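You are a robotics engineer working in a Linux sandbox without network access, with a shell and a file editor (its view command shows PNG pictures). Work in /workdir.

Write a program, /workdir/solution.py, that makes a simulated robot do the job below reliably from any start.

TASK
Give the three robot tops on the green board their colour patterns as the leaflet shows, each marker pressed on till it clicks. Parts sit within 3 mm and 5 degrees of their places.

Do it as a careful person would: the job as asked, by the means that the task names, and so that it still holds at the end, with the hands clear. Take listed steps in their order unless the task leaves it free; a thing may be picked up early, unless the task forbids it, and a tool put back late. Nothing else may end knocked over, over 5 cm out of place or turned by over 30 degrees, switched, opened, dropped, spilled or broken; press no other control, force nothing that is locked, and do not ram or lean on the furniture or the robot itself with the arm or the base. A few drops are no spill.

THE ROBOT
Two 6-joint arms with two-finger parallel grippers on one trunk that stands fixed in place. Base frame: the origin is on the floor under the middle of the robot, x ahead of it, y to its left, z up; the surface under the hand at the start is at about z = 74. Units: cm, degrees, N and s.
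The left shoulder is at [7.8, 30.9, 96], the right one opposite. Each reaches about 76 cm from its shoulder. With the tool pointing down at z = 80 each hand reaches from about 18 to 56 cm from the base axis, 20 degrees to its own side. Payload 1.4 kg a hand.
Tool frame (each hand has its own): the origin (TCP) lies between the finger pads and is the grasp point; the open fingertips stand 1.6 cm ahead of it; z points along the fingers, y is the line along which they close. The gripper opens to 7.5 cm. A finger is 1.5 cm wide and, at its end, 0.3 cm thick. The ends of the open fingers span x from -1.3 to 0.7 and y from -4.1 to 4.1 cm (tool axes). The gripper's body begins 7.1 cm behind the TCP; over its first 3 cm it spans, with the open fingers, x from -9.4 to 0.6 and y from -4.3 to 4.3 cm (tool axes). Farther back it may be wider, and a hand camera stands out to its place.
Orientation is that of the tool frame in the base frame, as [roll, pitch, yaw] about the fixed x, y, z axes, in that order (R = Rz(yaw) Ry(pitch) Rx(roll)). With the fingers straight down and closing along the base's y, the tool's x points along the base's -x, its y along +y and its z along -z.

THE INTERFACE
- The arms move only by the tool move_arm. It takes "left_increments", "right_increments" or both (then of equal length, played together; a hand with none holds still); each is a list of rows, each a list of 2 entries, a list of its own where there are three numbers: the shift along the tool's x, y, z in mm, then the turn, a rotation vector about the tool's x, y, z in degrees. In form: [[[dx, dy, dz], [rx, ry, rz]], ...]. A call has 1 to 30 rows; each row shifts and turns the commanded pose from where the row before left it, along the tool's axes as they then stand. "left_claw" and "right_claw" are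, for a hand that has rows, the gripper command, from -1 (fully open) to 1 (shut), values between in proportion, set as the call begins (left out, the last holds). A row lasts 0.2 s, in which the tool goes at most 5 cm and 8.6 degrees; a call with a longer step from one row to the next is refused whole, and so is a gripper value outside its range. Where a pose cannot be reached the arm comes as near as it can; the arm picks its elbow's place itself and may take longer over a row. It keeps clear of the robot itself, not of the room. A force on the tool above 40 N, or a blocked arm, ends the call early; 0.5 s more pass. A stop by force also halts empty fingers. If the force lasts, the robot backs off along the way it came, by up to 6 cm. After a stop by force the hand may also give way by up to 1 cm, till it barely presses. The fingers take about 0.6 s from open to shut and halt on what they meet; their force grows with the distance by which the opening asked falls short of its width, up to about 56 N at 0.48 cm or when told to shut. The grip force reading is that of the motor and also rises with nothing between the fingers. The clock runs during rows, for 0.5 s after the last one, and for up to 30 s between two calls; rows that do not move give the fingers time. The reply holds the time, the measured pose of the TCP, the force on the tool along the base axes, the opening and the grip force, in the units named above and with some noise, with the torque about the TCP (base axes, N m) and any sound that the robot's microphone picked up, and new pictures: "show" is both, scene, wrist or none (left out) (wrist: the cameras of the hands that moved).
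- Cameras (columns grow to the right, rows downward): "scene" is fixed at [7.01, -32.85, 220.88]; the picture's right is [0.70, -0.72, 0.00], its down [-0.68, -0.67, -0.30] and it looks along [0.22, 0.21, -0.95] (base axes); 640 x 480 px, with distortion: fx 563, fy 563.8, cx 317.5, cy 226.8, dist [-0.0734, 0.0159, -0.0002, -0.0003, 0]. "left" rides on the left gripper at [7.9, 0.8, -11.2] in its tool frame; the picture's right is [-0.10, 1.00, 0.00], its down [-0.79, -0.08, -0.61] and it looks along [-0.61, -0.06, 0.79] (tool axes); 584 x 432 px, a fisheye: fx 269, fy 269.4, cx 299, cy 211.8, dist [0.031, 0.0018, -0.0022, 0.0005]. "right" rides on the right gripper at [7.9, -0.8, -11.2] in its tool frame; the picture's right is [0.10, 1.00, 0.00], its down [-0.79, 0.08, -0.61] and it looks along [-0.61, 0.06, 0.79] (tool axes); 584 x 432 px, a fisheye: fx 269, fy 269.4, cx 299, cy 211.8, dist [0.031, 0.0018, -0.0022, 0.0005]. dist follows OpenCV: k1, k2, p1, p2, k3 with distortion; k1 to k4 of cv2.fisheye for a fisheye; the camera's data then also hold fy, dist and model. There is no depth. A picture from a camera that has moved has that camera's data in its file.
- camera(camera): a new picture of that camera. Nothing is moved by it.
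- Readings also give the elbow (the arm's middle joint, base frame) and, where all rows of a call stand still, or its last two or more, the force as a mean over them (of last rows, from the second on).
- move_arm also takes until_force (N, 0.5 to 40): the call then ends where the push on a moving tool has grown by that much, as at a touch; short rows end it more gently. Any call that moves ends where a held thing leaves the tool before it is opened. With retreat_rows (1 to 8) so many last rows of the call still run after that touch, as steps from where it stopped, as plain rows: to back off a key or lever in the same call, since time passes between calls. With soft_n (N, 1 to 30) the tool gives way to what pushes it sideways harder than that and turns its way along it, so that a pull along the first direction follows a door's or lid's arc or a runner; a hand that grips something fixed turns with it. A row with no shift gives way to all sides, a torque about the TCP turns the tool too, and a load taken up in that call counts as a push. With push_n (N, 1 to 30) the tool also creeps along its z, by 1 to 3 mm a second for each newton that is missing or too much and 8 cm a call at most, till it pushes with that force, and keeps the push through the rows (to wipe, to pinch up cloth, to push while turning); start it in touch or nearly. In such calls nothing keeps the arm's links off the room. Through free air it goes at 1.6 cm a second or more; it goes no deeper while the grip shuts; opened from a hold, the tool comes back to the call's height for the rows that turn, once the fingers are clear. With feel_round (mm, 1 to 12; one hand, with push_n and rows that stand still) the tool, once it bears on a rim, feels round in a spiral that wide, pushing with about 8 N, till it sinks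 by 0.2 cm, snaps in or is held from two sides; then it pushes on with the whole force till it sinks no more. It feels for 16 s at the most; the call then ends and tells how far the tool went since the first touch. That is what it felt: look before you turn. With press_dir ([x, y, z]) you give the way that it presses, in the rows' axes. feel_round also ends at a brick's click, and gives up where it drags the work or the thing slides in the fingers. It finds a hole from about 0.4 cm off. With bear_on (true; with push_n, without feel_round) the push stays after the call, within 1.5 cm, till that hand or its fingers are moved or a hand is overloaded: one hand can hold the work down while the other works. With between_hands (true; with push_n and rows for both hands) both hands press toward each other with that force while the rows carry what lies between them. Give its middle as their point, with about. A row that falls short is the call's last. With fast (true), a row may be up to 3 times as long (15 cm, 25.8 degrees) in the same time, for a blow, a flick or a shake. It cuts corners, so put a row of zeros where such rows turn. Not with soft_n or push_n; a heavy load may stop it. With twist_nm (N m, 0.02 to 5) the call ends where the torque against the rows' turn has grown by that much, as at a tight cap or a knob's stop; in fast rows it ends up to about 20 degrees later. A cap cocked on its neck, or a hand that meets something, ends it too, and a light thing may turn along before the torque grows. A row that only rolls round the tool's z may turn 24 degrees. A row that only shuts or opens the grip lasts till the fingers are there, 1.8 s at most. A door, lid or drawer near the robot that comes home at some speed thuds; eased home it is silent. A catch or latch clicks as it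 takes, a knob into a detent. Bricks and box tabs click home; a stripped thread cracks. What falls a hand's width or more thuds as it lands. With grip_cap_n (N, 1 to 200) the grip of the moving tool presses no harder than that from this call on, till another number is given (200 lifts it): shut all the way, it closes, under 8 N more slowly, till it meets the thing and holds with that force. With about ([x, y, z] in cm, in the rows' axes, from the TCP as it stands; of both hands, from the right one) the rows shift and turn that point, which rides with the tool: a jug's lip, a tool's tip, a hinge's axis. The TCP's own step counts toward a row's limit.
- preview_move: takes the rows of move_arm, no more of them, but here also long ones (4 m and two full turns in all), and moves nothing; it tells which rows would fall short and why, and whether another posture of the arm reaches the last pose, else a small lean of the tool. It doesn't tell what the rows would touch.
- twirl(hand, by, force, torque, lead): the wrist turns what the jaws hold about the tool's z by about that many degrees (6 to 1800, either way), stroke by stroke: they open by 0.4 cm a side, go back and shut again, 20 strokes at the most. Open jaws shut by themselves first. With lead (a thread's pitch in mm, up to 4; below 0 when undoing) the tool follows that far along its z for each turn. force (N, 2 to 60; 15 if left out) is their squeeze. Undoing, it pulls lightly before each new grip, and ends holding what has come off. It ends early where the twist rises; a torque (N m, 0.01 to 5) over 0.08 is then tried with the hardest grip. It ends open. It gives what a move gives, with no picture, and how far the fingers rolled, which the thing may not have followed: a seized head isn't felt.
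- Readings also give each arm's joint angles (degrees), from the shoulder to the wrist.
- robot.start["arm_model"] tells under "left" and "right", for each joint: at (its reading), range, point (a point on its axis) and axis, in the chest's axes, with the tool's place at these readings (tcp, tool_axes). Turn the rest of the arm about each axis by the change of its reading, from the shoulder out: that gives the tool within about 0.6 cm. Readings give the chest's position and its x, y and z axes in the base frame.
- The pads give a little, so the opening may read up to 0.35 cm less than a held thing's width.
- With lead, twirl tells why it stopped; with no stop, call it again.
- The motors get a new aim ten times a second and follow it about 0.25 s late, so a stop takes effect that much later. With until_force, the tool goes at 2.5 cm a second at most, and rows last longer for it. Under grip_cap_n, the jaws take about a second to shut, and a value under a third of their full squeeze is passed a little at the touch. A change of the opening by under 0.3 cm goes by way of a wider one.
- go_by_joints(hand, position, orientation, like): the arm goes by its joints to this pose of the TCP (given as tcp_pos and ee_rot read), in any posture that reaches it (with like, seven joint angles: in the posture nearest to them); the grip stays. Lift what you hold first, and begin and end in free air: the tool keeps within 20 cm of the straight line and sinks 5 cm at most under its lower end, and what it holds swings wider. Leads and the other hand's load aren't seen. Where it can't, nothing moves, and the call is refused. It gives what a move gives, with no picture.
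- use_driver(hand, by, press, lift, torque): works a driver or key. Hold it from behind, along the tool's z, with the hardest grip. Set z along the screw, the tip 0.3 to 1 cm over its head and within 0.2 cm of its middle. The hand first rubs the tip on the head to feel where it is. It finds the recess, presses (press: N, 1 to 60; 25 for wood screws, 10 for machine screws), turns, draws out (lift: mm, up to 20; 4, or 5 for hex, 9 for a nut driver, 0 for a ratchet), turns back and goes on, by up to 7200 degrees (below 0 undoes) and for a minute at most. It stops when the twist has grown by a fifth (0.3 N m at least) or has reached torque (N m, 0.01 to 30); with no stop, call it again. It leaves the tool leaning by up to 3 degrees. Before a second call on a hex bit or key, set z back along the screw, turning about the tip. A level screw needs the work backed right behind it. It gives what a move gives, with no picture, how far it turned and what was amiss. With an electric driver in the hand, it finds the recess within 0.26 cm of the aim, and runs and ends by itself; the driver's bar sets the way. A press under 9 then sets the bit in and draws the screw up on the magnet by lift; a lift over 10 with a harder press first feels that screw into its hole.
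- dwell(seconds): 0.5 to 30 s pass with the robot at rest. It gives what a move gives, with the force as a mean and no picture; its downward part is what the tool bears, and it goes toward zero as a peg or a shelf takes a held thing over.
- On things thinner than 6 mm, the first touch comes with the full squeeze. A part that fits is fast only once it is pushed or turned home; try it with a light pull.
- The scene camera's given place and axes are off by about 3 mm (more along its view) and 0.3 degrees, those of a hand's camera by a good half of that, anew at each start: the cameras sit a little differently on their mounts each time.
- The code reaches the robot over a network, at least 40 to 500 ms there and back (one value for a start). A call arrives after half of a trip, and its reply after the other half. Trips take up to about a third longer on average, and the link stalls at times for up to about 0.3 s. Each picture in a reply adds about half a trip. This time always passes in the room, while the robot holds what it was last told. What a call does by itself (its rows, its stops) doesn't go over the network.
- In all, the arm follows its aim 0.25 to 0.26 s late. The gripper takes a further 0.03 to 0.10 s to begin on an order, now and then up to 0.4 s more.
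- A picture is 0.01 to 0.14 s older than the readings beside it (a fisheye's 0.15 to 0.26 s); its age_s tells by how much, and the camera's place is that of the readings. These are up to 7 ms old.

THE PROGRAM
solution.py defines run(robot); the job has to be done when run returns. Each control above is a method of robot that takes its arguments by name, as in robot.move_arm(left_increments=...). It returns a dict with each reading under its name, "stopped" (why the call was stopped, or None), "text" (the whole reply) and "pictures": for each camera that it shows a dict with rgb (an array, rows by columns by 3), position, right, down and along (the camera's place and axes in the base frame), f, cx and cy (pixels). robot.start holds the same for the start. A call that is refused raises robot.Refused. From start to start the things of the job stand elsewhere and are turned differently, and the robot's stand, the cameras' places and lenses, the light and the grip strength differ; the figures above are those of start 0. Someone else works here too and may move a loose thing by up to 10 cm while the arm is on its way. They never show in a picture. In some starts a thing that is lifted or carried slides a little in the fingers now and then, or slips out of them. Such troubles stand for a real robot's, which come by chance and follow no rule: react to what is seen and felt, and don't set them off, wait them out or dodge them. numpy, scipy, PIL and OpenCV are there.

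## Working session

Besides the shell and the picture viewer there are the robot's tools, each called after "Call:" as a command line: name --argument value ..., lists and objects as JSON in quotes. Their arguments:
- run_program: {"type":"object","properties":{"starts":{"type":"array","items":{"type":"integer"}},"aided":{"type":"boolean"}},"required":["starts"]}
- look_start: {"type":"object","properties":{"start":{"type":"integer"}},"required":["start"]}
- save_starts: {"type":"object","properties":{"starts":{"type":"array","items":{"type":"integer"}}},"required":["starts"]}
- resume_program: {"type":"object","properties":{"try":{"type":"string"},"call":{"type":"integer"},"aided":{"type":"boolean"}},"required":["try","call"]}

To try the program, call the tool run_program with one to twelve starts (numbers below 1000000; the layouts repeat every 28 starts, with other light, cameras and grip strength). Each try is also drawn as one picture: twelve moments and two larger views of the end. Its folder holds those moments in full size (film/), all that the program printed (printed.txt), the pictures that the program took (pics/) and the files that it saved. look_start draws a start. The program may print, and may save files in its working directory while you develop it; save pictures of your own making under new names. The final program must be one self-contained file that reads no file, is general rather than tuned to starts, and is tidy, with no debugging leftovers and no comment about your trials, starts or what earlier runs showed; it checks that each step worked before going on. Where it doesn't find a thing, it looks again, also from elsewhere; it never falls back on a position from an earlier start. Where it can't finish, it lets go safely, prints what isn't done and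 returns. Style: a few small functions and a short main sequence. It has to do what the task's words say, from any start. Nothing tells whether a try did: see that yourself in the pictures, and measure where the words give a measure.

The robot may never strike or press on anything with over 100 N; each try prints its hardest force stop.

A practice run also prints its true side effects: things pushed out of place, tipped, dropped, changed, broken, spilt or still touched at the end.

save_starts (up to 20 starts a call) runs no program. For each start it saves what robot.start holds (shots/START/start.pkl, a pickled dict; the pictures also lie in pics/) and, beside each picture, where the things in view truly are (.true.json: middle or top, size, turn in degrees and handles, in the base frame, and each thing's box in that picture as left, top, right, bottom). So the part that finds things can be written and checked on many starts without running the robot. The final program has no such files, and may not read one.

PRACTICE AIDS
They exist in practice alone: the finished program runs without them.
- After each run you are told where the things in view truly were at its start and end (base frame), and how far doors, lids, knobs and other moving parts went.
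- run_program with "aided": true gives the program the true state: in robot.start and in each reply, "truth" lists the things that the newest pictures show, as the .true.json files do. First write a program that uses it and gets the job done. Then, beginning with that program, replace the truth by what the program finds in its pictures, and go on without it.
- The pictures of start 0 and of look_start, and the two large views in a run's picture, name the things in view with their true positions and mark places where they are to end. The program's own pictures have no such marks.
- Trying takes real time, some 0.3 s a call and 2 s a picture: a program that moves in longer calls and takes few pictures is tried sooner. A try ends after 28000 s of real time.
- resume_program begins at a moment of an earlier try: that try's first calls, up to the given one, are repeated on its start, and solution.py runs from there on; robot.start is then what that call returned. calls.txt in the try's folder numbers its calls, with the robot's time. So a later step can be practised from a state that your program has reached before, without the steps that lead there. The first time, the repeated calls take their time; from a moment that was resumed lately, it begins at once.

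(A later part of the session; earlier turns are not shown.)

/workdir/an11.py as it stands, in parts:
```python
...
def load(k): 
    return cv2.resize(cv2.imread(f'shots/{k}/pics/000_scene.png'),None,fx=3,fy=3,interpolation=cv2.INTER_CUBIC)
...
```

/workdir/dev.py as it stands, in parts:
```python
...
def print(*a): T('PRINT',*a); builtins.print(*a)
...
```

```bash
cd /workdir && cat src/e_plan.py src/f_work.py
```

```text
# ---------------------------------------------------------------- choosing arm and grip

TILTS = (-15, -5, 5, 12, 20, 25, 30, 35, 40, 45, 49, 52, 54)
STEEPEST_PLACING = 30
HEADINGS = np.arange(-90, 91, 10)
TIP_CORNERS = np.array([[0.7, 0, 1.6], [-0.8, 0, 1.6]])
# Balls round the camera, the ends of the finger rail, the gripper's body and the wrist motor.
HULL = np.array([[8.5, 0, -12, 1.6], [-0.5, 4.8, -8, 1.6], [-0.5, -4.8, -8, 1.6], [-7.5, 0, -8, 3], [-11.5, 0, -16.6, 3.5]])
# Where a marker may be laid down, in the board's frame: before the board and beside it.
SPOTS = np.array([(x, y, LOOSE_Z) for x, y in [*product((-14.5, -19), range(-36, 37, 4)),
                                               *product((-8, 0, 8), (-39, -33, 33, 39))]])


def grip_point(tilt):
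    """Where in the tool's frame a marker's middle is when the fingertips just clear its ground."""
    axes = attitude(0, tilt)
    point = axes @ [np.clip(tilt / 30, -1, 1) * 0.45 - 0.05, 0, 1.6] + [0.2 * max(tilt - 48, 0), 0, 0]
    point[2] = (TIP_CORNERS @ axes.T)[:, 2].min() + 0.3
    return axes.T @ point


def placed(axes, point, target):
    """The tool pose that brings a point of the tool to the target."""
    return pose(target - axes @ point, axes)


def hand_room(table, tool):
    """Least distance of the hand's bulk from table, board, the robot's stand and the leaflet."""
    balls = apply(tool, HULL[:, :3])
    x, y, z = balls.T
    foot = max(table.board[0, 3] + 13, tool[0, 3] + 4)
    gaps = (z - TABLE_Z + 0.8, np.maximum(table.off_board(balls), z - PERCHED_Z) + 0.8,
            np.max([x - 16.2, z - 86.2, np.abs(y) - 46], axis=0), np.hypot(x - 6, np.abs(y) - 30) - 5,
            0.87 * (foot - x) + 0.49 * (z - TABLE_Z))
    return (np.min(gaps, axis=0) - HULL[:, 3]).min()


def finger_room(table, axes, target, radius):
    """Least distance of the open fingers from what lies round the target."""
    ahead = np.cross(axes[:, 1], UP)
    tips = np.array([target + side * (radius + 1.2) * axes[:, 1] + along * ahead
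                     for side, along in product((-1, 1), (-0.7, 0.7))])
    things = [(marker.centre, RADIUS[marker.colour]) for marker in table.loose]
    things += [(slot.seat, RADIUS[slot.colour] if slot.filled else 0.5) for slot in table.slots]
    centres, sizes = (np.array(column) for column in zip(*things))
    others = np.linalg.norm((centres - target)[:, :2], axis=1) > 1.0
    gaps = np.linalg.norm(tips[:, None, :2] - centres[others, :2], axis=2) - sizes[others]
    edge = table.off_board(tips).min() if table.off_board(target) > 0 else np.inf
    return min(gaps.min(), edge) - 0.3


def best_attitude(table, arm, target, tilt, radius, caprice=0.0):
    """Cost and tool axes of the best way to have a marker at the target; the cost is infinite if none is."""
    bearing = np.degrees(np.arctan2(*(target - arm.base)[1::-1]))
    best, point = (np.inf, None), grip_point(tilt)
    for heading in sorted(HEADINGS, key=abs):
        cost = ((tilt - 10) / 12)**2 + (heading / 40)**2
        if cost > best[0] or target[1] * arm.side < -24:
            break
        axes = attitude(bearing + heading, tilt)
        tool = placed(axes, point, target)
        joints = arm.joints_for(tool)
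        slack = min((joints - LOW).min(), (HIGH - joints).min())
        if slack > 0:
            rooms = np.array([slack / 25, hand_room(table, tool) / 2.5, finger_room(table, axes, target, radius) / 1.2])
            cost += np.maximum(1 - rooms, 0)**2 @ [10, 8, 6] + caprice * CHANCE.uniform()
            if rooms[1] > -0.2 and rooms[2] > -0.8 and cost < best[0]:
                best = cost, axes
    return best


def direct_ways(table, source, slot, caprice=0.0):
    """All (cost, arm, tilt) by which a marker can go from the source to the slot in one grip."""
    ways = [(sum(best_attitude(table, arm, target, tilt, RADIUS[slot.colour], caprice)[0] for target in (source, slot.seat)),
             arm, tilt) for arm, tilt in product(table.arms, TILTS) if tilt <= STEEPEST_PLACING]
    return [way for way in ways if way[0] < 24]


def choose_grip(table, marker, slot, caprice):
    """The arm and tilt to take a marker with, and whether it can then go straight to the slot."""
    direct = direct_ways(table, marker.centre, slot, caprice) if slot else []
    ways = direct or [(best_attitude(table, arm, marker.centre, tilt, RADIUS[marker.colour], caprice)[0], arm, tilt)
                      for arm, tilt in product(table.arms, TILTS)]
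    cost, arm, tilt = min(ways, key=lambda way: way[0])
    if cost == np.inf:
        marker.spurned += 1
        raise Setback(f"a {marker.colour} marker is out of reach")
    return arm, tilt, bool(direct)


def choose_spot(table, arm, slot):
    """A free place on the table for the held marker, handy for the slot, and the tool axes there."""
    radius, ways = RADIUS[arm.held.colour], []
    level = min(TILTS, key=lambda tilt: abs(tilt - arm.held.tilt))
    tilts = [tilt for tilt in TILTS if abs(tilt - level) <= 24 and tilt <= STEEPEST_PLACING]
    for spot in apply(table.board, SPOTS):
        if all(np.linalg.norm(marker.centre - spot) > radius + RADIUS[marker.colour] + 1.5 for marker in table.loose):
            cost, axes = min(((cost + abs(tilt - level) / 5, axes) for tilt in tilts
                              for cost, axes in [best_attitude(table, arm, spot, tilt, radius)]), key=lambda way: way[0])
            if cost < np.inf:
                onward = [way[0] for way in direct_ways(table, spot, slot)] if slot else [0]
                ways.append((cost + min(onward, default=40 + abs(spot[1]) / 2) + np.linalg.norm(spot - arm.tool[:3, 3]) / 20,
                             spot, axes))
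    if not ways:
        raise Setback("there is no free place on the table")
    return min(ways, key=lambda way: way[0])[1:]


# ---------------------------------------------------------------- handling a marker

def look_after(table, arm):
    """Take in the newest picture and make sure that the fingers still hold their marker."""
    if abs(arm.width - 2 * RADIUS[arm.held.colour] + 0.1) > 0.45:
        arm.held = None
        raise Setback("the marker is not between the fingers")
    table.observe(arm)


def pick(table, arm, marker, tilt, caprice):
    """Come down round a loose marker, correcting by pictures on the way, and grip it."""
    radius, point, planned = RADIUS[marker.colour], grip_point(tilt), marker.centre
    axes = best_attitude(table, arm, planned, tilt, radius, caprice)[1]
    arm.travel(placed(axes, point, planned + 3.5 * UP), opening=2 * radius + 1.8, look=True)
    if marker not in table.observe(arm):
        table.loose.remove(marker)
        raise Setback(f"a {marker.colour} marker is not where it was")
    for height, tolerance in ((1.4, 0.5), (0.0, 0.25)):
        for _ in range(3):
            if np.linalg.norm(marker.centre - planned) > 2.0:
                raise Setback(f"a {marker.colour} marker lies elsewhere than planned")
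            arm.shift(placed(axes, point, marker.centre + height * UP), look=True, learn=height > 0)
            table.observe(arm)
            if np.abs(apply(arm.tool, point) - marker.centre - height * UP).max() < tolerance:
                break
    table.loose.remove(marker)
    centre = apply(np.linalg.inv(arm.tool), marker.centre) * [1, 0, 1]
    arm.held = Held(marker.colour, centre, arm.tool[2, :3])
    arm.play([], opening=0, rest=6, look=True)
    look_after(table, arm)
    if arm.fix >= 6 and tilt <= STEEPEST_PLACING and table.off_board(marker.centre) > radius:
        arm.held_rests_at(LOOSE_Z, 0.3)


def bring(table, arm, axes, target, move=Arm.shift, **options):
    """Move the held marker's middle to the target; returns how far off it is then seen."""
    move(arm, placed(axes, arm.held.centre, target), look=True, **options)
    look_after(table, arm)
    return apply(arm.tool, arm.held.centre) - target


def let_go(table, arm):
    """Ease off, open the fingers and rise; returns the marker if it is then seen."""
    marker = Marker(arm.held.colour, apply(arm.tool, arm.held.centre), 1.0)
    arm.follow([arm.tool], rest=1)
    arm.held = None
    table.loose.append(marker)
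    arm.play([], opening=2 * RADIUS[marker.colour] + 1.2, rest=3)
    arm.rise(4.0, look=True)
    if marker in table.observe(arm):
        return marker
    table.loose.remove(marker)
    return None


def set_down(table, arm, slot):
    """Lay the held marker on a free place of the table."""
    spot, axes = choose_spot(table, arm, slot)
    bring(table, arm, axes, spot + 4.0 * UP, Arm.travel)
    radius = RADIUS[arm.held.colour]
    if any(np.linalg.norm(marker.centre - spot) < radius + RADIUS[marker.colour] + 0.5 for marker in table.loose):
        raise Setback("the chosen place is taken")
    rim = radius * np.linalg.norm((axes @ arm.held.normal)[:2])
    tips = -((TIP_CORNERS - arm.held.centre) @ axes[2]).min() - 0.5
    arm.shift(placed(axes, arm.held.centre, spot + max(rim, tips) * UP), rest=2)
    let_go(table, arm)


def find_hole(table, arm, slot, axes):
    """Lower the held marker until the stud is in its hole, sliding it over the stud's tip if need be."""
    for attempt in range(5):
        for _ in range(3):
            if np.hypot(*bring(table, arm, axes, slot.seat + 1.2 * UP, learn=True)[:2]) < 0.1:
                break
        arm.shift(placed(axes, arm.held.centre, slot.seat + 0.15 * UP), stride=0.3, rest=1)
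        goal = arm.tool
        for _ in range(3):
            arm.shift(goal, stride=0.1, push=3.5, look=True)
            look_after(table, arm)
            if arm.clicked or apply(arm.tool, arm.held.centre)[2] < SEATED_Z + 0.35:
                return
            arm.held_rests_at(PERCHED_Z, 0.6)
            way = (slot.seat - apply(arm.tool, arm.held.centre) + CHANCE.normal(0, 0.02 + 0.03 * attempt, 3)) * [1, 1, 0]
            goal = pose(way + 0.2 * unit(way)) @ arm.tool
    raise Setback(f"the hole was not found at the {slot.name}")


def press(arm, look=False):
    """Push straight down, harder and harder, until a click is heard."""
    for force in (8, 13, 19):
        if not arm.clicked:
            arm.follow([arm.tool], push=force, rest=3, look=look)


def press_from_above(table, arm, slot, axes):
    """Press a marker that has dropped onto its stud with the shut fingertips."""
    tip = min(TIP_CORNERS, key=lambda corner: corner @ axes[2])
    for height in (3.0, 1.2):
        arm.shift(placed(axes, tip, slot.seat + height * UP), opening=0, rest=4, look=True)
        table.observe(arm)
    arm.shift(placed(axes, tip, slot.seat + 0.3 * UP), stride=0.3, rest=1)
    press(arm)
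    arm.rise(4.0)


def fit(table, arm, slot):
    """Put the held marker on the slot's stud and press it until it clicks."""
    radius, tilt = RADIUS[slot.colour], arm.held.tilt
    axes = best_attitude(table, arm, slot.seat, tilt, radius)[1]
    if axes is None:
        raise Setback(f"the {slot.name} is out of reach in this grip")
    bring(table, arm, axes, slot.seat + 3.0 * UP, Arm.travel)
    if arm.fix < 4 or abs(arm.held.tilt - tilt) > 3:
        raise Setback("the studs are not seen or the marker has turned in the fingers")
    arm.clicked = False
    find_hole(table, arm, slot, axes)
    press(arm, look=True)
    look_after(table, arm)
    if arm.clicked:
        arm.held_rests_at(SEATED_Z, 0.7)
    elif np.linalg.norm(apply(arm.tool, arm.held.centre) - slot.seat) > 0.45:
        raise Setback(f"the marker does not go down at the {slot.name}")
    marker = let_go(table, arm)
    if marker and not arm.clicked and np.linalg.norm(marker.centre - slot.seat) < 0.5:
        press_from_above(table, arm, slot, axes)
    if not arm.clicked:
        raise Setback(f"no click was heard at the {slot.name}")
    slot.filled = True
    table.loose = [other for other in table.loose if other is not marker]


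# ---------------------------------------------------------------- the job

def work_on(table, slot, caprice):
    """Take one step towards filling the slot: clear the board, look for a marker, or move one."""
    for arm in table.arms:
        if arm.held:
            return set_down(table, arm, slot if arm.held.colour == slot.colour else None)
    if any(table.missing(colour) > 0 for colour in RADIUS):
        search(table)
    strays = [marker for marker in table.loose if table.off_board(marker.centre) < 0 and marker.spurned < 3]
    markers = strays or [marker for marker in table.loose if marker.colour == slot.colour]
    if not markers:
        raise Setback(f"no {slot.colour} marker is found")
    marker = max(markers, key=lambda marker: marker.centre[1] - 100 * marker.spurned)
    arm, tilt, direct = choose_grip(table, marker, None if strays else slot, caprice)
    call_up(table.arms, arm)
    pick(table, arm, marker, tilt, caprice)
    return fit(table, arm, slot) if direct else None


def fill(table, slot):
    setbacks = 0
    for _ in range(24):
        try:
            work_on(table, slot, caprice=min(2 * setbacks, 8))
        except Setback as setback:
            setbacks += 1
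            print(f"Trying again: {setback}.")
        if slot.filled or setbacks > 10:
            return


def run(robot):
    arms = [Arm(robot, "left"), Arm(robot, "right")]
    table = find_board(arms)
    for slot in table.slots:
        fill(table, slot)
    for arm in arms:
        park(arm)
    for slot in table.slots:
        if not slot.filled:
            print(f"Not done: the {slot.colour} marker at the {slot.name}.")
```

```bash
cd /workdir && cat dev.py tr.py plansim.py sheet.py; ls runs; ls
```

```text
# ================================================================ development only
import pickle, time as _time, traceback, builtins
np.set_printoptions(precision=2,suppress=True,linewidth=200)
LOG=[]; TRACE=[]; STAT={}
def T(*a): TRACE.append(f'[{len(LOG)-1:3d}] '+' '.join(str(x) for x in a))
def print(*a): T('PRINT',*a); builtins.print(*a)
def slim(r):
    r=dict(r); r['pictures']={c:{k:v for k,v in p.items() if k!='rgb'} for c,p in (r.get('pictures') or {}).items()}; return r
class Spy:
    def __init__(s,robot): s._r=robot; s.start=robot.start; s.Refused=robot.Refused; LOG.append(('start',{},slim(robot.start)))
    def __getattr__(s,n):
        def f(**k):
            r=getattr(s._r,n)(**k); LOG.append((n,k,slim(r)))
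            extra={a:b for a,b in r.items() if not a.startswith(('left','right','chest','stopped in')) and a not in('pictures','text','truth','time_s','taken','stops so far') and b is not None}
            if extra: T('   !!',extra)
            return r
        return f
def true_near(arm,p):
    t=[t for t in arm.reply.get('truth') or [] if 'marker' in t['name']]
    if not t: return ''
    t=min(t,key=lambda t:np.linalg.norm(np.array(t['centre'])-p)); return f"true {t['centre']} {t['tilt']}"
_observe=Table.observe
def observe(self,arm):
    o=arm.offsets; p=arm.tool[:3,3]; shown=_observe(self,arm); s=f'  see {arm.name[0]} fix {arm.fix} shown {len(shown)} jump {np.linalg.norm(arm.tool[:3,3]-p):.2f} w {arm.width}'
    F=arm.reply.get(arm.name+'_mean force')
    if arm.held:
        c=apply(arm.tool,arm.held.centre); sl=min(self.slots,key=lambda s:np.linalg.norm(s.seat-c))
        s+=f' held {arm.held.centre} t {arm.held.tilt:.1f} sc {arm.scale[arm.held.colour]:.3f} off {c-sl.seat if np.linalg.norm(c-sl.seat)<5 else c} F {F} {true_near(arm,c)}'
    elif STAT.get('m') in self.loose:
        m=STAT['m']; s+=f" m {m.centre} e {m.error:.2f} {'' if m in shown else 'UNSEEN'} off {apply(arm.tool,grip_point(STAT['tilt']))-m.centre} F {F} {true_near(arm,m.centre)}"
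    T(s); return shown
Table.observe=observe
def wrap(name,say):
    f=globals()[name]
    def g(*a,**k): T(name,say(*a,**k)); STAT[name]=STAT.get(name,0)+1; return f(*a,**k)
    globals()[name]=g
def _p(table,arm,m,tilt,*a): STAT['m']=m; STAT['tilt']=tilt; return f'{arm.name} {m.colour} {m.centre} tilt {tilt} t={arm.reply["time_s"]}'
wrap('pick',_p); wrap('fit',lambda t,a,s:f'{s.name} {s.seat}'); wrap('set_down',lambda *a:''); wrap('press_from_above',lambda *a:'')
wrap('search',lambda t:{c:t.missing(c) for c in RADIUS}); wrap('let_go',lambda *a:'')
_run=run
def run(robot):
    t0=_time.time()
    try: _run(Spy(robot))
    except Exception: T(traceback.format_exc()); raise
    finally:
        pickle.dump(LOG,open('log.pkl','wb')); open('trace.txt','w').write('\n'.join(TRACE)+'\n')
        builtins.print({k:v for k,v in STAT.items() if k not in('m','tilt')},'real',round(_time.time()-t0),'pics',sum(bool(r['pictures']) for _,_,r in LOG))
import sys,re
f=sys.argv[1]; a=int(sys.argv[2]) if len(sys.argv)>2 else 0; b=int(sys.argv[3]) if len(sys.argv)>3 else 9999; brief=len(sys.argv)>4
import glob
for l in open(glob.glob(f'runs/{f}*/trace.txt')[0]):
    m=re.match(r'\[ *(\d+)\]',l)
    if not m or not a<=int(m.group(1))<=b: continue
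    l=re.sub(r'"(left|right) joints allow[^\]]*\],? ?','',l.rstrip())
    if l.endswith('{}') or (brief and ' see ' in l): continue
    l=re.sub(r' +',' ',l).replace('[ ','[').replace(' ]',']').replace(' (the readings are from after the stop); the commanded pose is now the measured one','')
    print(l[:175])
import pickle,time,sys,numpy as np
from core import *
np.set_printoptions(precision=0,suppress=True,linewidth=170)
LAY=pickle.load(open('tmp/layouts.pkl','rb'))
class R: start=pickle.load(open('shots/0/start.pkl','rb'))
for k in map(int,sys.argv[1:]):
    (bx,by),ms=LAY[k]; t0=time.time()
    arms=[Arm(R,'left'),Arm(R,'right')]; T=Table(pose([bx,by,0]),arms); T.loose=[Marker(c,p,0.1) for c,p in ms]; log=[]
    for slot in T.slots:
        for it in range(5):
            c=[m for m in T.loose if m.colour==slot.colour]
            if not c: log.append('none'); slot.filled=True; break
            m=max(c,key=lambda m:m.centre[1]-100*m.spurned)
            try: arm,tilt,direct=choose_grip(T,m,slot,0)
            except Setback as e: log.append(f'FAIL{m.centre}'); continue
            cost,ax=best_attitude(T,arm,m.centre,tilt,RADIUS[m.colour]); T.loose.remove(m)
            if direct:
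                c2=best_attitude(T,arm,slot.seat,tilt,RADIUS[m.colour])[0]
                log.append(f'{arm.name[0]}{tilt}'+(f'({cost:.0f}+{c2:.0f})' if cost+c2>10 else '')); slot.filled=True; break
            arm.held=Held(m.colour,grip_point(tilt),ax[2]); arm.joints=inverse(placed(ax,grip_point(tilt),m.centre),arm.base)
            spot,_=choose_spot(T,arm,slot); arm.held=None; T.loose.append(Marker(m.colour,spot,.1))
            log.append(f'<{arm.name[0]}{tilt}({cost:.0f}) {m.centre[:2]}>{spot[:2]}>')
    print(k,(bx,round(by)),len(log),round(time.time()-t0),'s',*log,flush=True)
import sys, cv2, numpy as np
def sheet(files,out,cols,scale=1.0,labels=None):
    ims=[cv2.imread(f) if isinstance(f,str) else f for f in files]
    ims=[cv2.resize(i,None,fx=scale,fy=scale,interpolation=cv2.INTER_AREA if scale<1 else cv2.INTER_CUBIC) for i in ims]
    h=max(i.shape[0] for i in ims); w=max(i.shape[1] for i in ims)
    rows=(len(ims)+cols-1)//cols
    S=np.zeros((rows*h,cols*w,3),np.uint8)
    for k,i in enumerate(ims):
        i=i.copy()
        cv2.putText(i,str(labels[k]) if labels else str(k),(5,18),0,0.55,(0,255,255),2)
        S[k//cols*h:k//cols*h+i.shape[0],k%cols*w:k%cols*w+i.shape[1]]=i
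    cv2.imwrite(out,S)
if __name__=='__main__':
    sheet(sys.argv[4:],sys.argv[1],int(sys.argv[2]),float(sys.argv[3]),[f.split('/')[-1][:-4] for f in sys.argv[4:]])
002_start1
004_start0
005_start0
006_start0
007_start0
008_start2
009_start2
010_start18
010_start2
an1.py
an10.py
an11.py
an12.py
an13.py
an14.py
an2.py
an3.py
an4.py
an5.py
an6.py
an7.py
an8.py
an9.py
build.sh
core.py
dev.py
dev_old.py
e1.py
e2.py
e3.py
e4.py
e5.py
e6.py
layouts.py
lib0.py
pics
plansim.py
runs
sheet.py
shots
solution.py
src
start0
tmp
tr.py
vis0.py
```

```bash
cd /workdir && ls runs/010_start2 runs/010_start2/pics | head -30; head -30 runs/010_start2/calls.txt; python tr.py 010_start2 0 130
```

```text
runs/010_start2:
calls.txt
film
film.png
log.pkl
pics
printed.txt
solution.py
trace.txt

runs/010_start2/pics:
000_left.json
000_left.png
000_right.json
000_right.png
000_scene.json
000_scene.png
002_left.json
002_left.png
004_left.json
004_left.png
007_right.json
007_right.png
008_right.json
008_right.png
011_left.json
011_left.png
013_left.json
013_left.png
014_left.json
1 2.2 s move_arm
2 5.1 s move_arm
3 8.3 s move_arm
4 11.8 s move_arm
5 16.5 s move_arm
6 19.6 s move_arm
7 24.6 s move_arm
8 28.3 s move_arm
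9 31.3 s move_arm
10 33.8 s move_arm
11 36.2 s move_arm
12 38.4 s move_arm
13 41.1 s move_arm
14 45.0 s move_arm
15 47.3 s move_arm
16 49.4 s move_arm
17 51.6 s move_arm
18 53.8 s move_arm
19 55.5 s move_arm
20 57.6 s move_arm
21 59.4 s move_arm
22 61.2 s move_arm
23 62.9 s move_arm
24 64.5 s move_arm
25 67.0 s move_arm
26 69.7 s move_arm
27 72.6 s move_arm
28 74.8 s move_arm
29 76.6 s move_arm
30 80.7 s move_arm
[7] pick left blue [33.7 26.1 74.45] tilt 12 t=11.8
[8] see l fix 15 shown 8 jump 0.48 w 6.83 m [33.43 26.14 74.48] e 0.10 off [-0.01 0.26 3.49] F [0.0, 0.91, 1.73] true [32.8, 26.4, 74.5] 0
[9] see l fix 10 shown 6 jump 0.13 w 6.83 m [33.39 26.17 74.48] e 0.11 off [-0.36 0.06 1.] F [0.15, 0.86, 2.37] true [32.8, 26.4, 74.5] 0
[10] see l fix 10 shown 5 jump 0.04 w 6.83 m [33.39 26.19 74.47] e 0.11 off [-0.52 0.08 0.06] F [-0.15, 0.5, 4.81] true [32.8, 26.4, 74.5] 0
[11] see l fix 10 shown 5 jump 0.05 w 6.83 m [33.39 26.2 74.48] e 0.11 off [-0.54 0.09 0.08] F [0.12, -0.03, 5.9] true [32.8, 26.4, 74.5] 0
[12] see l fix 9 shown 5 jump 0.05 w 6.83 m [33.38 26.21 74.48] e 0.11 off [-0.55 0.09 0.09] F [-0.4, -0.5, 7.66] true [32.8, 26.4, 74.5] 0
[13] see l fix 9 shown 5 jump 0.09 w 4.89 held [-0.43 -0.25 1.58] t 10.7 sc 0.990 off [33.4 25.95 74.55] F [-0.26, 0.07, 8.68] true [32.8, 26.2, 74.5] 0
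[13] fit centre of the left top [50.56 23.98 76.4]
[14] see l fix 14 shown 2 jump 0.80 w 4.88 held [-0.37 -0.25 1.51] t 10.7 sc 0.991 off [-0.11 -0.25 2.11] F [-1.87, -0.27, 1.09] true [49.6, 24.1, 78.7] 0
[15] see l fix 13 shown 2 jump 0.06 w 4.88 held [-0.41 -0.27 1.58] t 10.7 sc 0.991 off [-0.05 -0.15 1.01] F [0.47, -0.04, 1.79] true [49.6, 24.2, 77.6] 1
[16] see l fix 14 shown 2 jump 0.09 w 4.88 held [-0.4 -0.26 1.57] t 10.7 sc 0.991 off [-0.21 -0.05 1.04] F [-0.71, -0.42, -2.14] true [49.5, 24.3, 77.6] 1
[17] see l fix 13 shown 2 jump 0.07 w 4.88 held [-0.39 -0.26 1.55] t 10.7 sc 0.991 off [0.04 0.01 1.18] F [-1.0, -0.42, -2.02] true [49.7, 24.3, 77.8] 1
[19] see l fix 12 shown 2 jump 0.14 w 4.88 held [-0.41 -0.26 1.57] t 10.7 sc 0.991 off [0.12 0.04 0.27] F [0.74, -0.61, 2.04] true [49.8, 24.4, 76.9] 1
[22] see l fix 12 shown 2 jump 0.11 w 4.88 held [-0.43 -0.26 1.59] t 10.7 sc 0.991 off [0.14 -0.01 -0.18] F [1.17, -0.4, 14.87] true [49.8, 24.3, 76.4] 0
[22] let_go
[25] see l fix 15 shown 3 jump 0.23 w 6.19
[25] press_from_above
[26] see l fix 17 shown 4 jump 0.05 w 0.0
[27] see l fix 16 shown 4 jump 0.06 w 0.0
[28] !! {'heard': 'snap'}
[29] pick left green [37.13 50.49 74.45] tilt 12 t=76.6
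[30] see l fix 7 shown 5 jump 0.68 w 5.8 m [37.32 50.38 74.5] e 0.13 off [-0.57 0.94 3.87] F [0.38, 0.33, 1.62] true [36.4, 50.6, 74.5] 0
[31] see l fix 6 shown 4 jump 0.11 w 5.8 m [37.29 50.4 74.51] e 0.13 off [-0.03 0.21 1.44] F [-0.05, 0.57, 2.33] true [36.4, 50.6, 74.5] 0
[32] see l fix 5 shown 4 jump 0.04 w 5.79 m [37.28 50.41 74.51] e 0.13 off [-0.31 -0.01 0.25] F [-1.43, 0.28, 5.14] true [36.4, 50.6, 74.5] 0
[33] see l fix 5 shown 4 jump 0.05 w 5.79 m [37.26 50.42 74.51] e 0.13 off [-0.3 0. 0.23] F [-4.98, -1.94, 4.55] true [36.4, 50.6, 74.5] 0
[34] see l fix 5 shown 4 jump 0.03 w 5.79 m [37.24 50.42 74.51] e 0.13 off [-0.3 -0. 0.24] F [-1.63, 0.27, 5.82] true [36.4, 50.6, 74.5] 0
[35] see l fix 4 shown 3 jump 0.06 w 3.86 held [0.04 -0.25 1.52] t 11.5 sc 0.990 off [37.08 50.43 74.66] F [-1.59, 0.47, 5.59] true [36.4, 50.6, 74.5] 0
[35] fit far left of the left top [56.04 27.46 76.4]
[36] see l fix 12 shown 4 jump 0.39 w 3.86 held [0.07 -0.25 1.52] t 11.5 sc 0.990 off [-0.41 -0.42 2.54] F [-3.54, -0.21, 0.67] true [54.7, 27.4, 79.2] 1
[37] see l fix 10 shown 3 jump 0.08 w 3.86 held [0.04 -0.25 1.57] t 11.5 sc 0.990 off [0.24 -0.02 1.46] F [-0.06, -0.46, 1.71] true [55.3, 27.8, 78.1] 1
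[38] see l fix 11 shown 3 jump 0.10 w 3.86 held [0.05 -0.25 1.56] t 11.5 sc 0.990 off [-0. -0. 1.15] F [0.85, -0.15, 1.78] true [55.1, 27.8, 77.7] 1
[40] see l fix 10 shown 3 jump 0.14 w 3.86 held [0.07 -0.25 1.52] t 11.5 sc 0.990 off [-0.19 0.04 0.44] F [-6.36, -0.03, 2.44] true [55.0, 27.8, 77.0] 0
[41] see l fix 10 shown 3 jump 0.20 w 3.86 held [0.14 -0.24 1.4] t 11.5 sc 0.981 off [-0.26 0.04 0.55] F [-9.66, 0.96, 3.32] true [55.0, 27.8, 77.0] 1
[42] see l fix 10 shown 3 jump 0.07 w 3.86 held [0.14 -0.24 1.41] t 11.5 sc 0.979 off [-0.23 0.04 0.55] F [-9.64, 1.23, 3.41] true [55.0, 27.8, 77.0] 1
[43] see l fix 11 shown 3 jump 0.09 w 3.86 held [0.16 -0.24 1.38] t 11.5 sc 0.976 off [-0.1 0.04 0.83] F [9.11, -0.37, -1.05] true [55.2, 27.8, 77.2] 0
[44] see l fix 10 shown 3 jump 0.11 w 3.86 held [0.19 -0.23 1.33] t 11.5 sc 0.976 off [-0.07 0.06 1.08] F [9.72, -0.32, -1.12] true [55.2, 27.8, 77.4] 0
[46] see l fix 11 shown 3 jump 0.08 w 3.86 held [0.15 -0.23 1.37] t 11.5 sc 0.976 off [0.15 0.03 0.58] F [-4.72, 0.41, 4.22] true [55.4, 27.8, 77.0] 1
[47] see l fix 11 shown 4 jump 0.16 w 3.86 held [0.19 -0.23 1.33] t 11.5 sc 0.975 off [0.09 0.05 0.65] F [8.65, -1.1, 1.16] true [55.4, 27.8, 77.0] 1
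[48] see l fix 9 shown 3 jump 0.21 w 3.86 held [0.19 -0.22 1.31] t 11.5 sc 0.978 off [0.08 0.05 0.68] F [8.09, -0.3, 1.04] true [55.4, 27.8, 77.0] 1
[49] see l fix 10 shown 3 jump 0.09 w 3.86 held [0.1 -0.25 1.48] t 11.5 sc 0.982 off [-0.04 0.01 1.14] F [-9.22, 0.51, 0.45] true [55.2, 27.8, 77.6] 0
[51] see l fix 9 shown 3 jump 0.10 w 3.86 held [0.1 -0.24 1.46] t 11.5 sc 0.982 off [0.01 0.01 0.22] F [0.94, -0.04, 1.84] true [55.2, 27.8, 76.7] 0
[54] see l fix 8 shown 3 jump 0.23 w 3.86 held [0.11 -0.23 1.4] t 11.5 sc 0.982 off [0.01 0.05 -0.01] F [-1.03, -0.6, 14.36] true [55.3, 27.8, 76.4] 0
[54] let_go
[57] see l fix 13 shown 5 jump 0.39 w 5.24
[57] PRINT Trying again: no click was heard at the far left of the left top.
[57] search {'green': 1, 'pink': 0, 'blue': 0, 'yellow': 0}
[59] see r fix 21 shown 11 jump 0.41 w 0.49
[60] see r fix 21 shown 7 jump 0.48 w 0.49
[61] see r fix 11 shown 2 jump 0.37 w 0.49
[62] see r fix 19 shown 6 jump 0.34 w 0.49
[64] see l fix 18 shown 12 jump 0.90 w 0.56
[64] pick left green [55.2 27.35 77.26] tilt 12 t=169.0
[65] see l fix 13 shown 5 jump 0.93 w 5.84 m [55.93 27.51 76.59] e 0.37 off [-1.35 0.79 3.58] F [-7.71, 0.73, 0.22] true [55.3, 27.8, 76.4] 0
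[66] see l fix 9 shown 4 jump 0.14 w 5.84 m [55.93 27.51 76.59] e 0.37 UNSEEN off [-0.09 0.13 1.49] F [-9.23, 0.88, 0.38] true [55.3, 27.8, 76.4] 0
[67] see l fix 9 shown 5 jump 0.15 w 5.84 m [56.02 27.49 76.5] e 0.26 off [0.51 0.07 0.54] F [0.61, 0.55, 1.93] true [55.3, 27.8, 76.4] 0
[68] see l fix 8 shown 4 jump 0.05 w 5.84 m [56.02 27.49 76.5] e 0.26 UNSEEN off [0.07 0.07 0.27] F [-4.37, 0.37, 1.34] true [55.3, 27.8, 76.4] 0
[69] see l fix 8 shown 4 jump 0.06 w 5.84 m [56.08 27.51 76.43] e 0.27 off [0. -0.02 0.15] F [-3.71, 0.57, 1.55] true [55.3, 27.8, 76.4] 0
[70] !! {'heard': 'snap'}
[70] see l fix 7 shown 3 jump 0.10 w 3.87 held [0.14 -0.23 1.5] t 12.1 sc 0.982 off [0.01 0.04 0.07] F [-0.28, 0.87, 2.79] true [55.3, 27.8, 76.4] 0
[70] set_down
[71] !! {'heard': 'pop'}
[71] see l fix 8 shown 2 jump 0.92 w 3.87 held [0.19 -0.24 1.46] t 12.1 sc 0.982 off [43.42 39.3 79.1] F [0.22, 0.5, 1.69] true [42.9, 39.6, 79.0] 1
[72] let_go
[75] see l fix 11 shown 3 jump 0.04 w 5.2
[75] pick left green [42.96 38.87 74.48] tilt 12 t=200.6
[76] see l fix 11 shown 3 jump 0.15 w 5.78 m [42.99 38.89 74.48] e 0.11 off [0.26 0.24 3.48] F [-0.14, 0.0, 1.7] true [42.2, 39.1, 74.5] 0
[77] see l fix 11 shown 3 jump 0.07 w 5.78 m [43.02 38.89 74.48] e 0.11 off [0.27 0.15 1.38] F [-0.09, 0.4, 2.19] true [42.2, 39.1, 74.5] 0
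[78] see l fix 9 shown 3 jump 0.02 w 5.78 m [43.05 38.89 74.47] e 0.11 off [0.06 0.08 0.11] F [-0.03, 0.54, 3.62] true [42.2, 39.1, 74.5] 0
[79] see l fix 8 shown 2 jump 0.03 w 3.86 held [0.31 -0.24 1.38] t 12.2 sc 0.982 off [42.99 38.81 74.54] F [-0.73, 0.41, 4.3] true [42.3, 39.0, 74.5] 0
[79] fit far left of the left top [56.04 27.46 76.4]
[80] see l fix 11 shown 4 jump 0.84 w 3.86 held [0.33 -0.24 1.39] t 12.2 sc 0.983 off [-0.09 -0.83 2.48] F [-1.97, 0.15, 1.22] true [55.1, 27.0, 78.9] 1
[81] see l fix 11 shown 3 jump 0.04 w 3.86 held [0.37 -0.23 1.34] t 12.2 sc 0.983 off [0.36 0.05 1.68] F [-0.05, 0.0, 1.92] true [55.6, 27.8, 78.1] 2
[82] see l fix 11 shown 3 jump 0.25 w 3.86 held [0.33 -0.24 1.4] t 12.2 sc 0.983 off [-0.2 0.08 1.03] F [-6.69, 0.48, 0.5] true [55.0, 27.9, 77.5] 1
[83] see l fix 11 shown 4 jump 0.08 w 3.86 held [0.33 -0.24 1.4] t 12.2 sc 0.983 off [0.02 0.06 1.] F [5.81, 0.04, -0.82] true [55.3, 27.9, 77.5] 1
[85] see l fix 9 shown 3 jump 0.07 w 3.86 held [0.36 -0.23 1.35] t 12.2 sc 0.983 off [0.18 0.06 0.58] F [-2.93, 0.45, 4.12] true [55.5, 27.8, 77.0] 1
[86] see l fix 9 shown 4 jump 0.06 w 3.86 held [0.37 -0.23 1.34] t 12.2 sc 0.982 off [0.15 0.05 0.6] F [8.02, 0.05, 1.48] true [55.5, 27.8, 77.0] 1
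[87] see l fix 9 shown 4 jump 0.03 w 3.86 held [0.35 -0.23 1.38] t 12.2 sc 0.982 off [0.17 0.02 0.56] F [8.81, 0.28, 1.54] true [55.5, 27.8, 77.0] 2
[88] see l fix 11 shown 3 jump 0.10 w 3.86 held [0.36 -0.23 1.36] t 12.2 sc 0.980 off [0.07 0.07 1.32] F [-8.34, 0.84, 0.46] true [55.3, 27.9, 77.8] 1
[89] see l fix 11 shown 4 jump 0.06 w 3.86 held [0.34 -0.24 1.39] t 12.2 sc 0.980 off [-0.17 0.07 1.18] F [-9.52, 0.81, 0.16] true [55.1, 27.9, 77.6] 0
[90] see l fix 11 shown 4 jump 0.04 w 3.86 held [0.36 -0.24 1.36] t 12.2 sc 0.980 off [0. 0.04 1.34] F [-7.91, 0.91, -0.05] true [55.3, 27.8, 77.8] 0
[92] see l fix 9 shown 3 jump 0.10 w 3.86 held [0.37 -0.22 1.3] t 12.2 sc 0.980 off [-0.08 0.05 0.2] F [-0.69, 0.14, 1.96] true [55.2, 27.8, 76.6] 0
[95] see l fix 8 shown 3 jump 0.20 w 3.86 held [0.35 -0.22 1.29] t 12.2 sc 0.980 off [-0.03 0.06 0.05] F [-3.14, -0.37, 14.33] true [55.3, 27.8, 76.4] 0
[95] let_go
[98] see l fix 13 shown 5 jump 0.38 w 5.13
[98] press_from_above
[99] see l fix 11 shown 4 jump 0.07 w 0.0
[100] see l fix 9 shown 3 jump 0.09 w 0.0
[102] !! {'heard': 'snap'}
[103] pick left pink [56.97 49.81 74.47] tilt 20 t=266.7
[104] see l fix 3 shown 3 jump 0.56 w 5.78 m [57.04 49.73 74.5] e 0.18 off [-0.5 1.07 3.58] F [0.13, 0.15, 1.46] true [56.0, 49.9, 74.5] 0
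[105] see l fix 3 shown 3 jump 0.10 w 5.78 m [57.04 49.76 74.52] e 0.17 off [0.19 0.18 1.68] F [-0.45, 0.1, 2.29] true [56.0, 49.9, 74.5] 0
[106] see l fix 3 shown 3 jump 0.03 w 5.78 m [57.04 49.79 74.53] e 0.17 off [0.04 0.11 0.24] F [0.06, 0.67, 3.14] true [56.0, 49.9, 74.5] 0
[107] see l fix 2 shown 2 jump 0.04 w 3.93 held [0.56 -0.24 1.33] t 20.3 sc 0.990 off [56.83 49.63 74.75] F [-0.19, 0.42, 3.73] true [56.0, 49.8, 74.5] 0
[107] fit far right of the left top [56.02 20.46 76.4]
[108] see l fix 13 shown 3 jump 0.35 w 3.93 held [0.66 -0.23 1.19] t 20.3 sc 0.990 off [0.06 -0.43 3.12] F [1.34, -0.86, 1.45] true [55.5, 20.3, 79.5] 1
[109] see l fix 9 shown 1 jump 0.10 w 3.93 held [0.66 -0.23 1.2] t 20.3 sc 0.990 off [0. 0.07 0.99] F [-0.97, -0.22, 1.7] true [55.3, 20.9, 77.3] 1
[111] see l fix 9 shown 1 jump 0.30 w 3.93 held [0.63 -0.23 1.23] t 20.3 sc 0.990 off [-0.06 0.05 0.11] F [-1.94, 0.63, 2.52] true [55.3, 20.9, 76.5] 1
[112] !! {'heard': 'snap'}
[112] see l fix 9 shown 1 jump 0.10 w 3.93 held [0.63 -0.24 1.25] t 20.3 sc 0.990 off [-0.04 0.02 -0.01] F [-1.67, 0.06, 6.16] true [55.3, 20.8, 76.4] 0
[112] let_go
[115] see l fix 12 shown 2 jump 0.28 w 5.18
[115] pick left pink [34.64 39.95 74.49] tilt 12 t=297.7
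[116] see l fix 9 shown 1 jump 1.05 w 5.77 m [34.58 39.91 74.47] e 0.12 off [0.51 0.54 3.98] F [0.11, -0.03, 2.28] true [33.9, 40.2, 74.5] 0
[117] see l fix 8 shown 2 jump 0.22 w 5.77 m [34.57 39.92 74.47] e 0.12 off [-0.23 0.09 1.09] F [-0.44, 0.38, 2.43] true [33.9, 40.2, 74.5] 0
[118] see l fix 8 shown 2 jump 0.10 w 5.77 m [34.65 40.05 74.48] e 0.12 off [-0.37 -0.15 0.05] F [-0.51, 0.67, 4.74] true [33.9, 40.2, 74.5] 0
[119] see l fix 8 shown 2 jump 0.07 w 5.77 m [34.67 40.12 74.49] e 0.12 off [-0.41 -0.16 0.09] F [-1.93, -0.09, 5.66] true [33.9, 40.2, 74.5] 0
[120] see l fix 7 shown 2 jump 0.05 w 5.77 m [34.67 40.15 74.49] e 0.12 off [-0.42 -0.16 0.11] F [-2.51, -0.33, 5.81] true [33.9, 40.2, 74.5] 0
[121] see l fix 6 shown 1 jump 0.14 w 3.88 held [-0.25 -0.25 1.57] t 10.9 sc 0.989 off [34.77 39.93 74.44] F [-1.57, 0.15, 4.5] true [34.0, 40.1, 74.5] 0
[121] fit near left of the left top [47.07 29.47 76.4]
[122] see l fix 12 shown 2 jump 0.72 w 3.88 held [-0.2 -0.26 1.5] t 10.9 sc 0.988 off [-0.35 -0.91 2.22] F [-2.64, 0.07, 0.78] true [45.9, 28.9, 78.7] 1
[123] see l fix 12 shown 2 jump 0.14 w 3.88 held [-0.17 -0.24 1.46] t 10.9 sc 0.988 off [0.04 -0.2 1.31] F [-0.13, -0.76, 1.72] true [46.3, 29.6, 77.8] 0
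[124] see l fix 12 shown 2 jump 0.02 w 3.88 held [-0.16 -0.24 1.44] t 10.9 sc 0.988 off [0.07 -0.14 1.21] F [0.14, -0.71, 1.8] true [46.4, 29.6, 77.7] 0
[125] see l fix 12 shown 2 jump 0.02 w 3.88 held [-0.15 -0.24 1.42] t 10.9 sc 0.988 off [-0.04 0.01 1.21] F [-4.27, -0.46, 0.93] true [46.2, 29.8, 77.7] 0
[127] see l fix 11 shown 1 jump 0.11 w 3.88 held [-0.18 -0.24 1.46] t 10.9 sc 0.988 off [-0.01 0.01 0.01] F [-0.34, -0.04, 2.79] true [46.3, 29.8, 76.5] 0
[128] !! {'heard': 'snap'}
[128] see l fix 11 shown 1 jump 0.03 w 3.88 held [-0.19 -0.24 1.48] t 10.9 sc 0.988 off [0.06 0.02 -0.11] F [-2.28, -0.32, 5.5] true [46.3, 29.8, 76.4] 0
[128] let_go
```

```bash
cd /workdir && python tr.py 010_start2 130 9999 b | cut -c1-140 | head -150
```

```text
[131] pick left green [52.68 38.65 74.46] tilt 12 t=337.5
[135] fit near right of the left top [47.04 18.51 76.4]
[149] !! {'heard': 'snap'}
[149] let_go
[152] pick left yellow [30.46 14.88 74.46] tilt 12 t=388.3
[156] fit centre of the middle top [50.5 5.68 76.4]
[161] !! {'heard': 'snap'}
[161] let_go
[164] pick left pink [64.8 22.32 74.46] tilt 30 t=421.1
[172] fit far left of the middle top [55.99 9.16 76.4]
[173] PRINT Trying again: the studs are not seen or the marker has turned in the fingers.
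[173] set_down
[175] let_go
[178] pick left pink [35.74 9.94 74.46] tilt 20 t=465.8
[183] fit far left of the middle top [55.99 9.16 76.4]
[194] !! {'heard': 'snap'}
[194] let_go
[197] PRINT Trying again: a green marker is out of reach.
[198] pick right green [32.27 -27.89 74.48] tilt 30 t=164.8
[205] !! {'stopped': 'stopped in row 1 (right hand): the force on the tool passed its limit at 40 N', }
[205] PRINT Trying again: stopped in row 1 (right hand): the force on the tool passed its limit at 40 N.
[205] set_down
[208] PRINT Trying again: the marker is not between the fingers.
[208] search {'green': 1, 'pink': 0, 'blue': 0, 'yellow': 0}
[209] pick right green [32.5 -27.93 74.46] tilt 30 t=552.3
[215] fit far right of the middle top [55.97 2.16 76.4]
[228] !! {'heard': 'snap'}
[228] let_go
[231] pick right green [68.59 -30.98 74.45] tilt 35 t=609.3
[239] set_down
[241] let_go
[245] pick left green [35.73 -2.19 74.46] tilt 12 t=519.6
[253] fit near left of the middle top [47.02 11.17 76.4]
[289] PRINT Trying again: the hole was not found at the near left of the middle top.
[289] set_down
[291] let_go
[294] pick left green [35.86 10.29 74.45] tilt 5 t=790.3
[301] fit near left of the middle top [47.02 11.17 76.4]
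[337] PRINT Trying again: the hole was not found at the near left of the middle top.
[337] set_down
[339] let_go
[342] pick left green [36.09 10.15 74.46] tilt 12 t=918.1
[349] fit near left of the middle top [47.02 11.17 76.4]
[385] PRINT Trying again: the hole was not found at the near left of the middle top.
[385] set_down
[387] let_go
[390] pick left green [35.54 10.36 74.45] tilt 12 t=1050.3
[397] fit near left of the middle top [47.02 11.17 76.4]
[433] PRINT Trying again: the hole was not found at the near left of the middle top.
[433] set_down
[435] let_go
[438] pick left green [35.7 10.23 74.46] tilt 12 t=1181.5
[442] !! {'stopped': 'stopped in row 4 (left hand): the force on the tool passed its limit at 40 N', }
[442] PRINT Trying again: stopped in row 4 (left hand): the force on the tool passed its limit at 40 N.
[442] pick left green [35.68 10.17 74.44] tilt 5 t=1192.6
[452] fit near left of the middle top [47.02 11.17 76.4]
[457] !! {'heard': 'snap'}
[457] let_go
[461] pick right green [48.84 -37.09 74.48] tilt 12 t=654.7
[468] fit near right of the middle top [46.99 0.21 76.4]
[491] let_go
[494] press_from_above
[497] !! {'heard': 'snap'}
[498] pick right blue [37.41 -9.99 74.47] tilt 12 t=1330.9
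[504] fit centre of the right top [50.45 -12.62 76.4]
[530] !! {'heard': 'snap'}
[530] let_go
[533] pick right pink [28.3 -4.75 74.47] tilt 20 t=1417.4
[539] fit far left of the right top [55.94 -9.14 76.4]
[544] !! {'heard': 'snap'}
[544] let_go
[547] pick right pink [30.2 -12. 74.47] tilt 12 t=1453.5
[551] fit far right of the right top [55.92 -16.14 76.4]
[558] let_go
[561] press_from_above
[564] !! {'heard': 'snap'}
[566] pick left green [77.45 25.32 74.43] tilt 54 t=1241.3
[567] PRINT Trying again: a green marker is not where it was.
[567] search {'green': 1, 'pink': 0, 'blue': 0, 'yellow': 0}
[575] pick left green [77.48 25.27 74.45] tilt 54 t=1538.7
[576] PRINT Trying again: a green marker is not where it was.
[576] search {'green': 1, 'pink': 0, 'blue': 0, 'yellow': 0}
[583] pick left green [77.48 25.24 74.42] tilt 54 t=1570.2
[584] PRINT Trying again: a green marker is not where it was.
[584] search {'green': 1, 'pink': 0, 'blue': 0, 'yellow': 0}
[591] pick left green [77.53 25.22 74.42] tilt 54 t=1602.8
[592] PRINT Trying again: a green marker is not where it was.
[592] search {'green': 1, 'pink': 0, 'blue': 0, 'yellow': 0}
[600] pick left green [77.42 25.27 74.45] tilt 54 t=1640.1
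[601] PRINT Trying again: a green marker is not where it was.
[601] search {'green': 1, 'pink': 0, 'blue': 0, 'yellow': 0}
[608] pick left green [77.37 25.25 74.42] tilt 54 t=1673.5
[609] PRINT Trying again: a green marker is not where it was.
[609] search {'green': 1, 'pink': 0, 'blue': 0, 'yellow': 0}
[617] pick left green [77.57 25.24 74.45] tilt 54 t=1710.0
[618] PRINT Trying again: a green marker is not where it was.
[618] search {'green': 1, 'pink': 0, 'blue': 0, 'yellow': 0}
[626] PRINT Trying again: a green marker is out of reach.
[626] PRINT Trying again: a green marker is out of reach.
[626] PRINT Trying again: a green marker is out of reach.
[626] PRINT Trying again: a green marker is out of reach.
[627] pick right pink [41.6 -31.66 74.47] tilt 12 t=1737.1
[633] fit near right of the right top [46.94 -18.09 76.4]
[656] let_go
[659] press_from_above
[662] !! {'heard': 'snap'}
[664] PRINT Not done: the green marker at the near left of the right top.
```

```bash
cd /workdir && python - <<'E'
import pickle
L=pickle.load(open('runs/010_start2/log.pkl','rb'))
n,k,r=L[41]
print(n,k)
for a,b in r.items():
    if a not in('truth','pictures'): print(a,':',b)
print(r['truth'][:3])
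print(len(L))
E
```

```text
move_arm {'left_increments': [[[1.9080124246645624, -0.39112295646560824, 0.8043504285788572], [0.06736054583838445, 0.9924516906154212, 0.134869914646297]], [[-1.0506052467204796, -0.02998414814914696, 0.15831447696655232], [1.4524141677381033e-07, -5.764254127501145e-06, -1.278774748021117e-07]], [[-0.8258392328982467, -3.61776917903029, 0.06591475893543475], [0.032220487965832836, -0.007313966511913736, -0.1782733425923381]], [[-0.6888438539960617, -0.026304096914344655, 0.10423609210036489], [9.119062773004352e-08, -2.6183198957011894e-06, -5.8103066759100136e-08]], [[-0.43234903561142346, -0.016511533908385445, 0.0655094104421039], [4.924908643119038e-08, -1.4140692372699677e-06, -3.1379572650081716e-08]], [[-0.14734419415155742, -0.005627463997548432, 0.02234118465935353], [1.538022197189886e-08, -4.4160614042084204e-07, -9.799669963814313e-09]], [[0.0, 0.0, 0.0], [0.0, 0.0, 0.0]], [[0.0, 0.0, 0.0], [0.0, 0.0, 0.0]], [[0.0, 0.0, 0.0], [0.0, 0.0, 0.0]]], 'show': 'wrist'}
stopped : None
text : time_s: 109.9
left_tcp_pos: [55.0, 27.63, 78.01]
left_ee_rot: [179.0, 6.6, 178.4]
left_wrist_force: [-9.2, 1.8, 3.8]
left_mean force: [-9.66, 0.96, 3.32]
left_ft_torque: [-0.03, -0.09, -0.04]
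left_gripper_width: 3.86
left_finger_force: 59.6
left_joint angles: [3.0, 65.0, 0.0, 49.6, 58.8, 91.2, 1.5]
left_elbow: [31.8, 28.61, 107.26]
right_tcp_pos: [25.94, -45.43, 98.86]
right_ee_rot: [180.0, -3.4, 141.1]
right_wrist_force: [2.3, 0.3, -0.8]
right_mean force: [0.98, -0.99, -0.11]
right_ft_torque: [0.02, -0.05, 0.06]
right_gripper_width: 0.49
right_finger_force: 0.1
right_joint angles: [-37.9, 8.3, 0.0, 94.5, 80.6, 89.9, 0.9]
right_elbow: [10.5, -33.76, 122.12]
left joints allow a turn about the tool's z of: [120.0, -120.0]
chest position: [-0.02, -0.02, 96.0]
chest axes: [[1.0, 0.0, 0.0001], [0.0, 1.0, 0.0], [-0.0001, 0.0, 1.0]]
time_s : 109.9
left_tcp_pos : [55.0, 27.63, 78.01]
left_ee_rot : [179.0, 6.6, 178.4]
left_wrist_force : [-9.2, 1.8, 3.8]
left_mean force : [-9.66, 0.96, 3.32]
left_ft_torque : [-0.03, -0.09, -0.04]
left_gripper_width : 3.86
left_finger_force : 59.6
left_joint angles : [3.0, 65.0, 0.0, 49.6, 58.8, 91.2, 1.5]
left_elbow : [31.8, 28.61, 107.26]
right_tcp_pos : [25.94, -45.43, 98.86]
right_ee_rot : [180.0, -3.4, 141.1]
right_wrist_force : [2.3, 0.3, -0.8]
right_mean force : [0.98, -0.99, -0.11]
right_ft_torque : [0.02, -0.05, 0.06]
right_gripper_width : 0.49
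right_finger_force : 0.1
right_joint angles : [-37.9, 8.3, 0.0, 94.5, 80.6, 89.9, 0.9]
right_elbow : [10.5, -33.76, 122.12]
left joints allow a turn about the tool's z of : [120.0, -120.0]
chest position : [-0.02, -0.02, 96.0]
chest axes : [[1.0, 0.0, 0.0001], [0.0, 1.0, 0.0], [-0.0001, 0.0, 1.0]]
[{'name': 'team marker', 'centre': [36.6, -9.8, 74.5], 'size': [5.0, 5.0, 1.0], 'yaw': -5.0, 'tilt': 0, 'foot_top_z': [74.0, 75.0]}, {'name': 'number marker', 'centre': [63.6, 28.4, 74.5], 'size': [4.0, 4.0, 1.0], 'yaw': 63.0, 'tilt': 0, 'foot_top_z': [74.0, 75.0]}, {'name': 'number marker', 'centre': [31.7, -27.6, 74.5], 'size': [4.0, 4.0, 1.0], 'yaw': 52.0, 'tilt': 0, 'foot_top_z': [74.0, 75.0]}]
665
```

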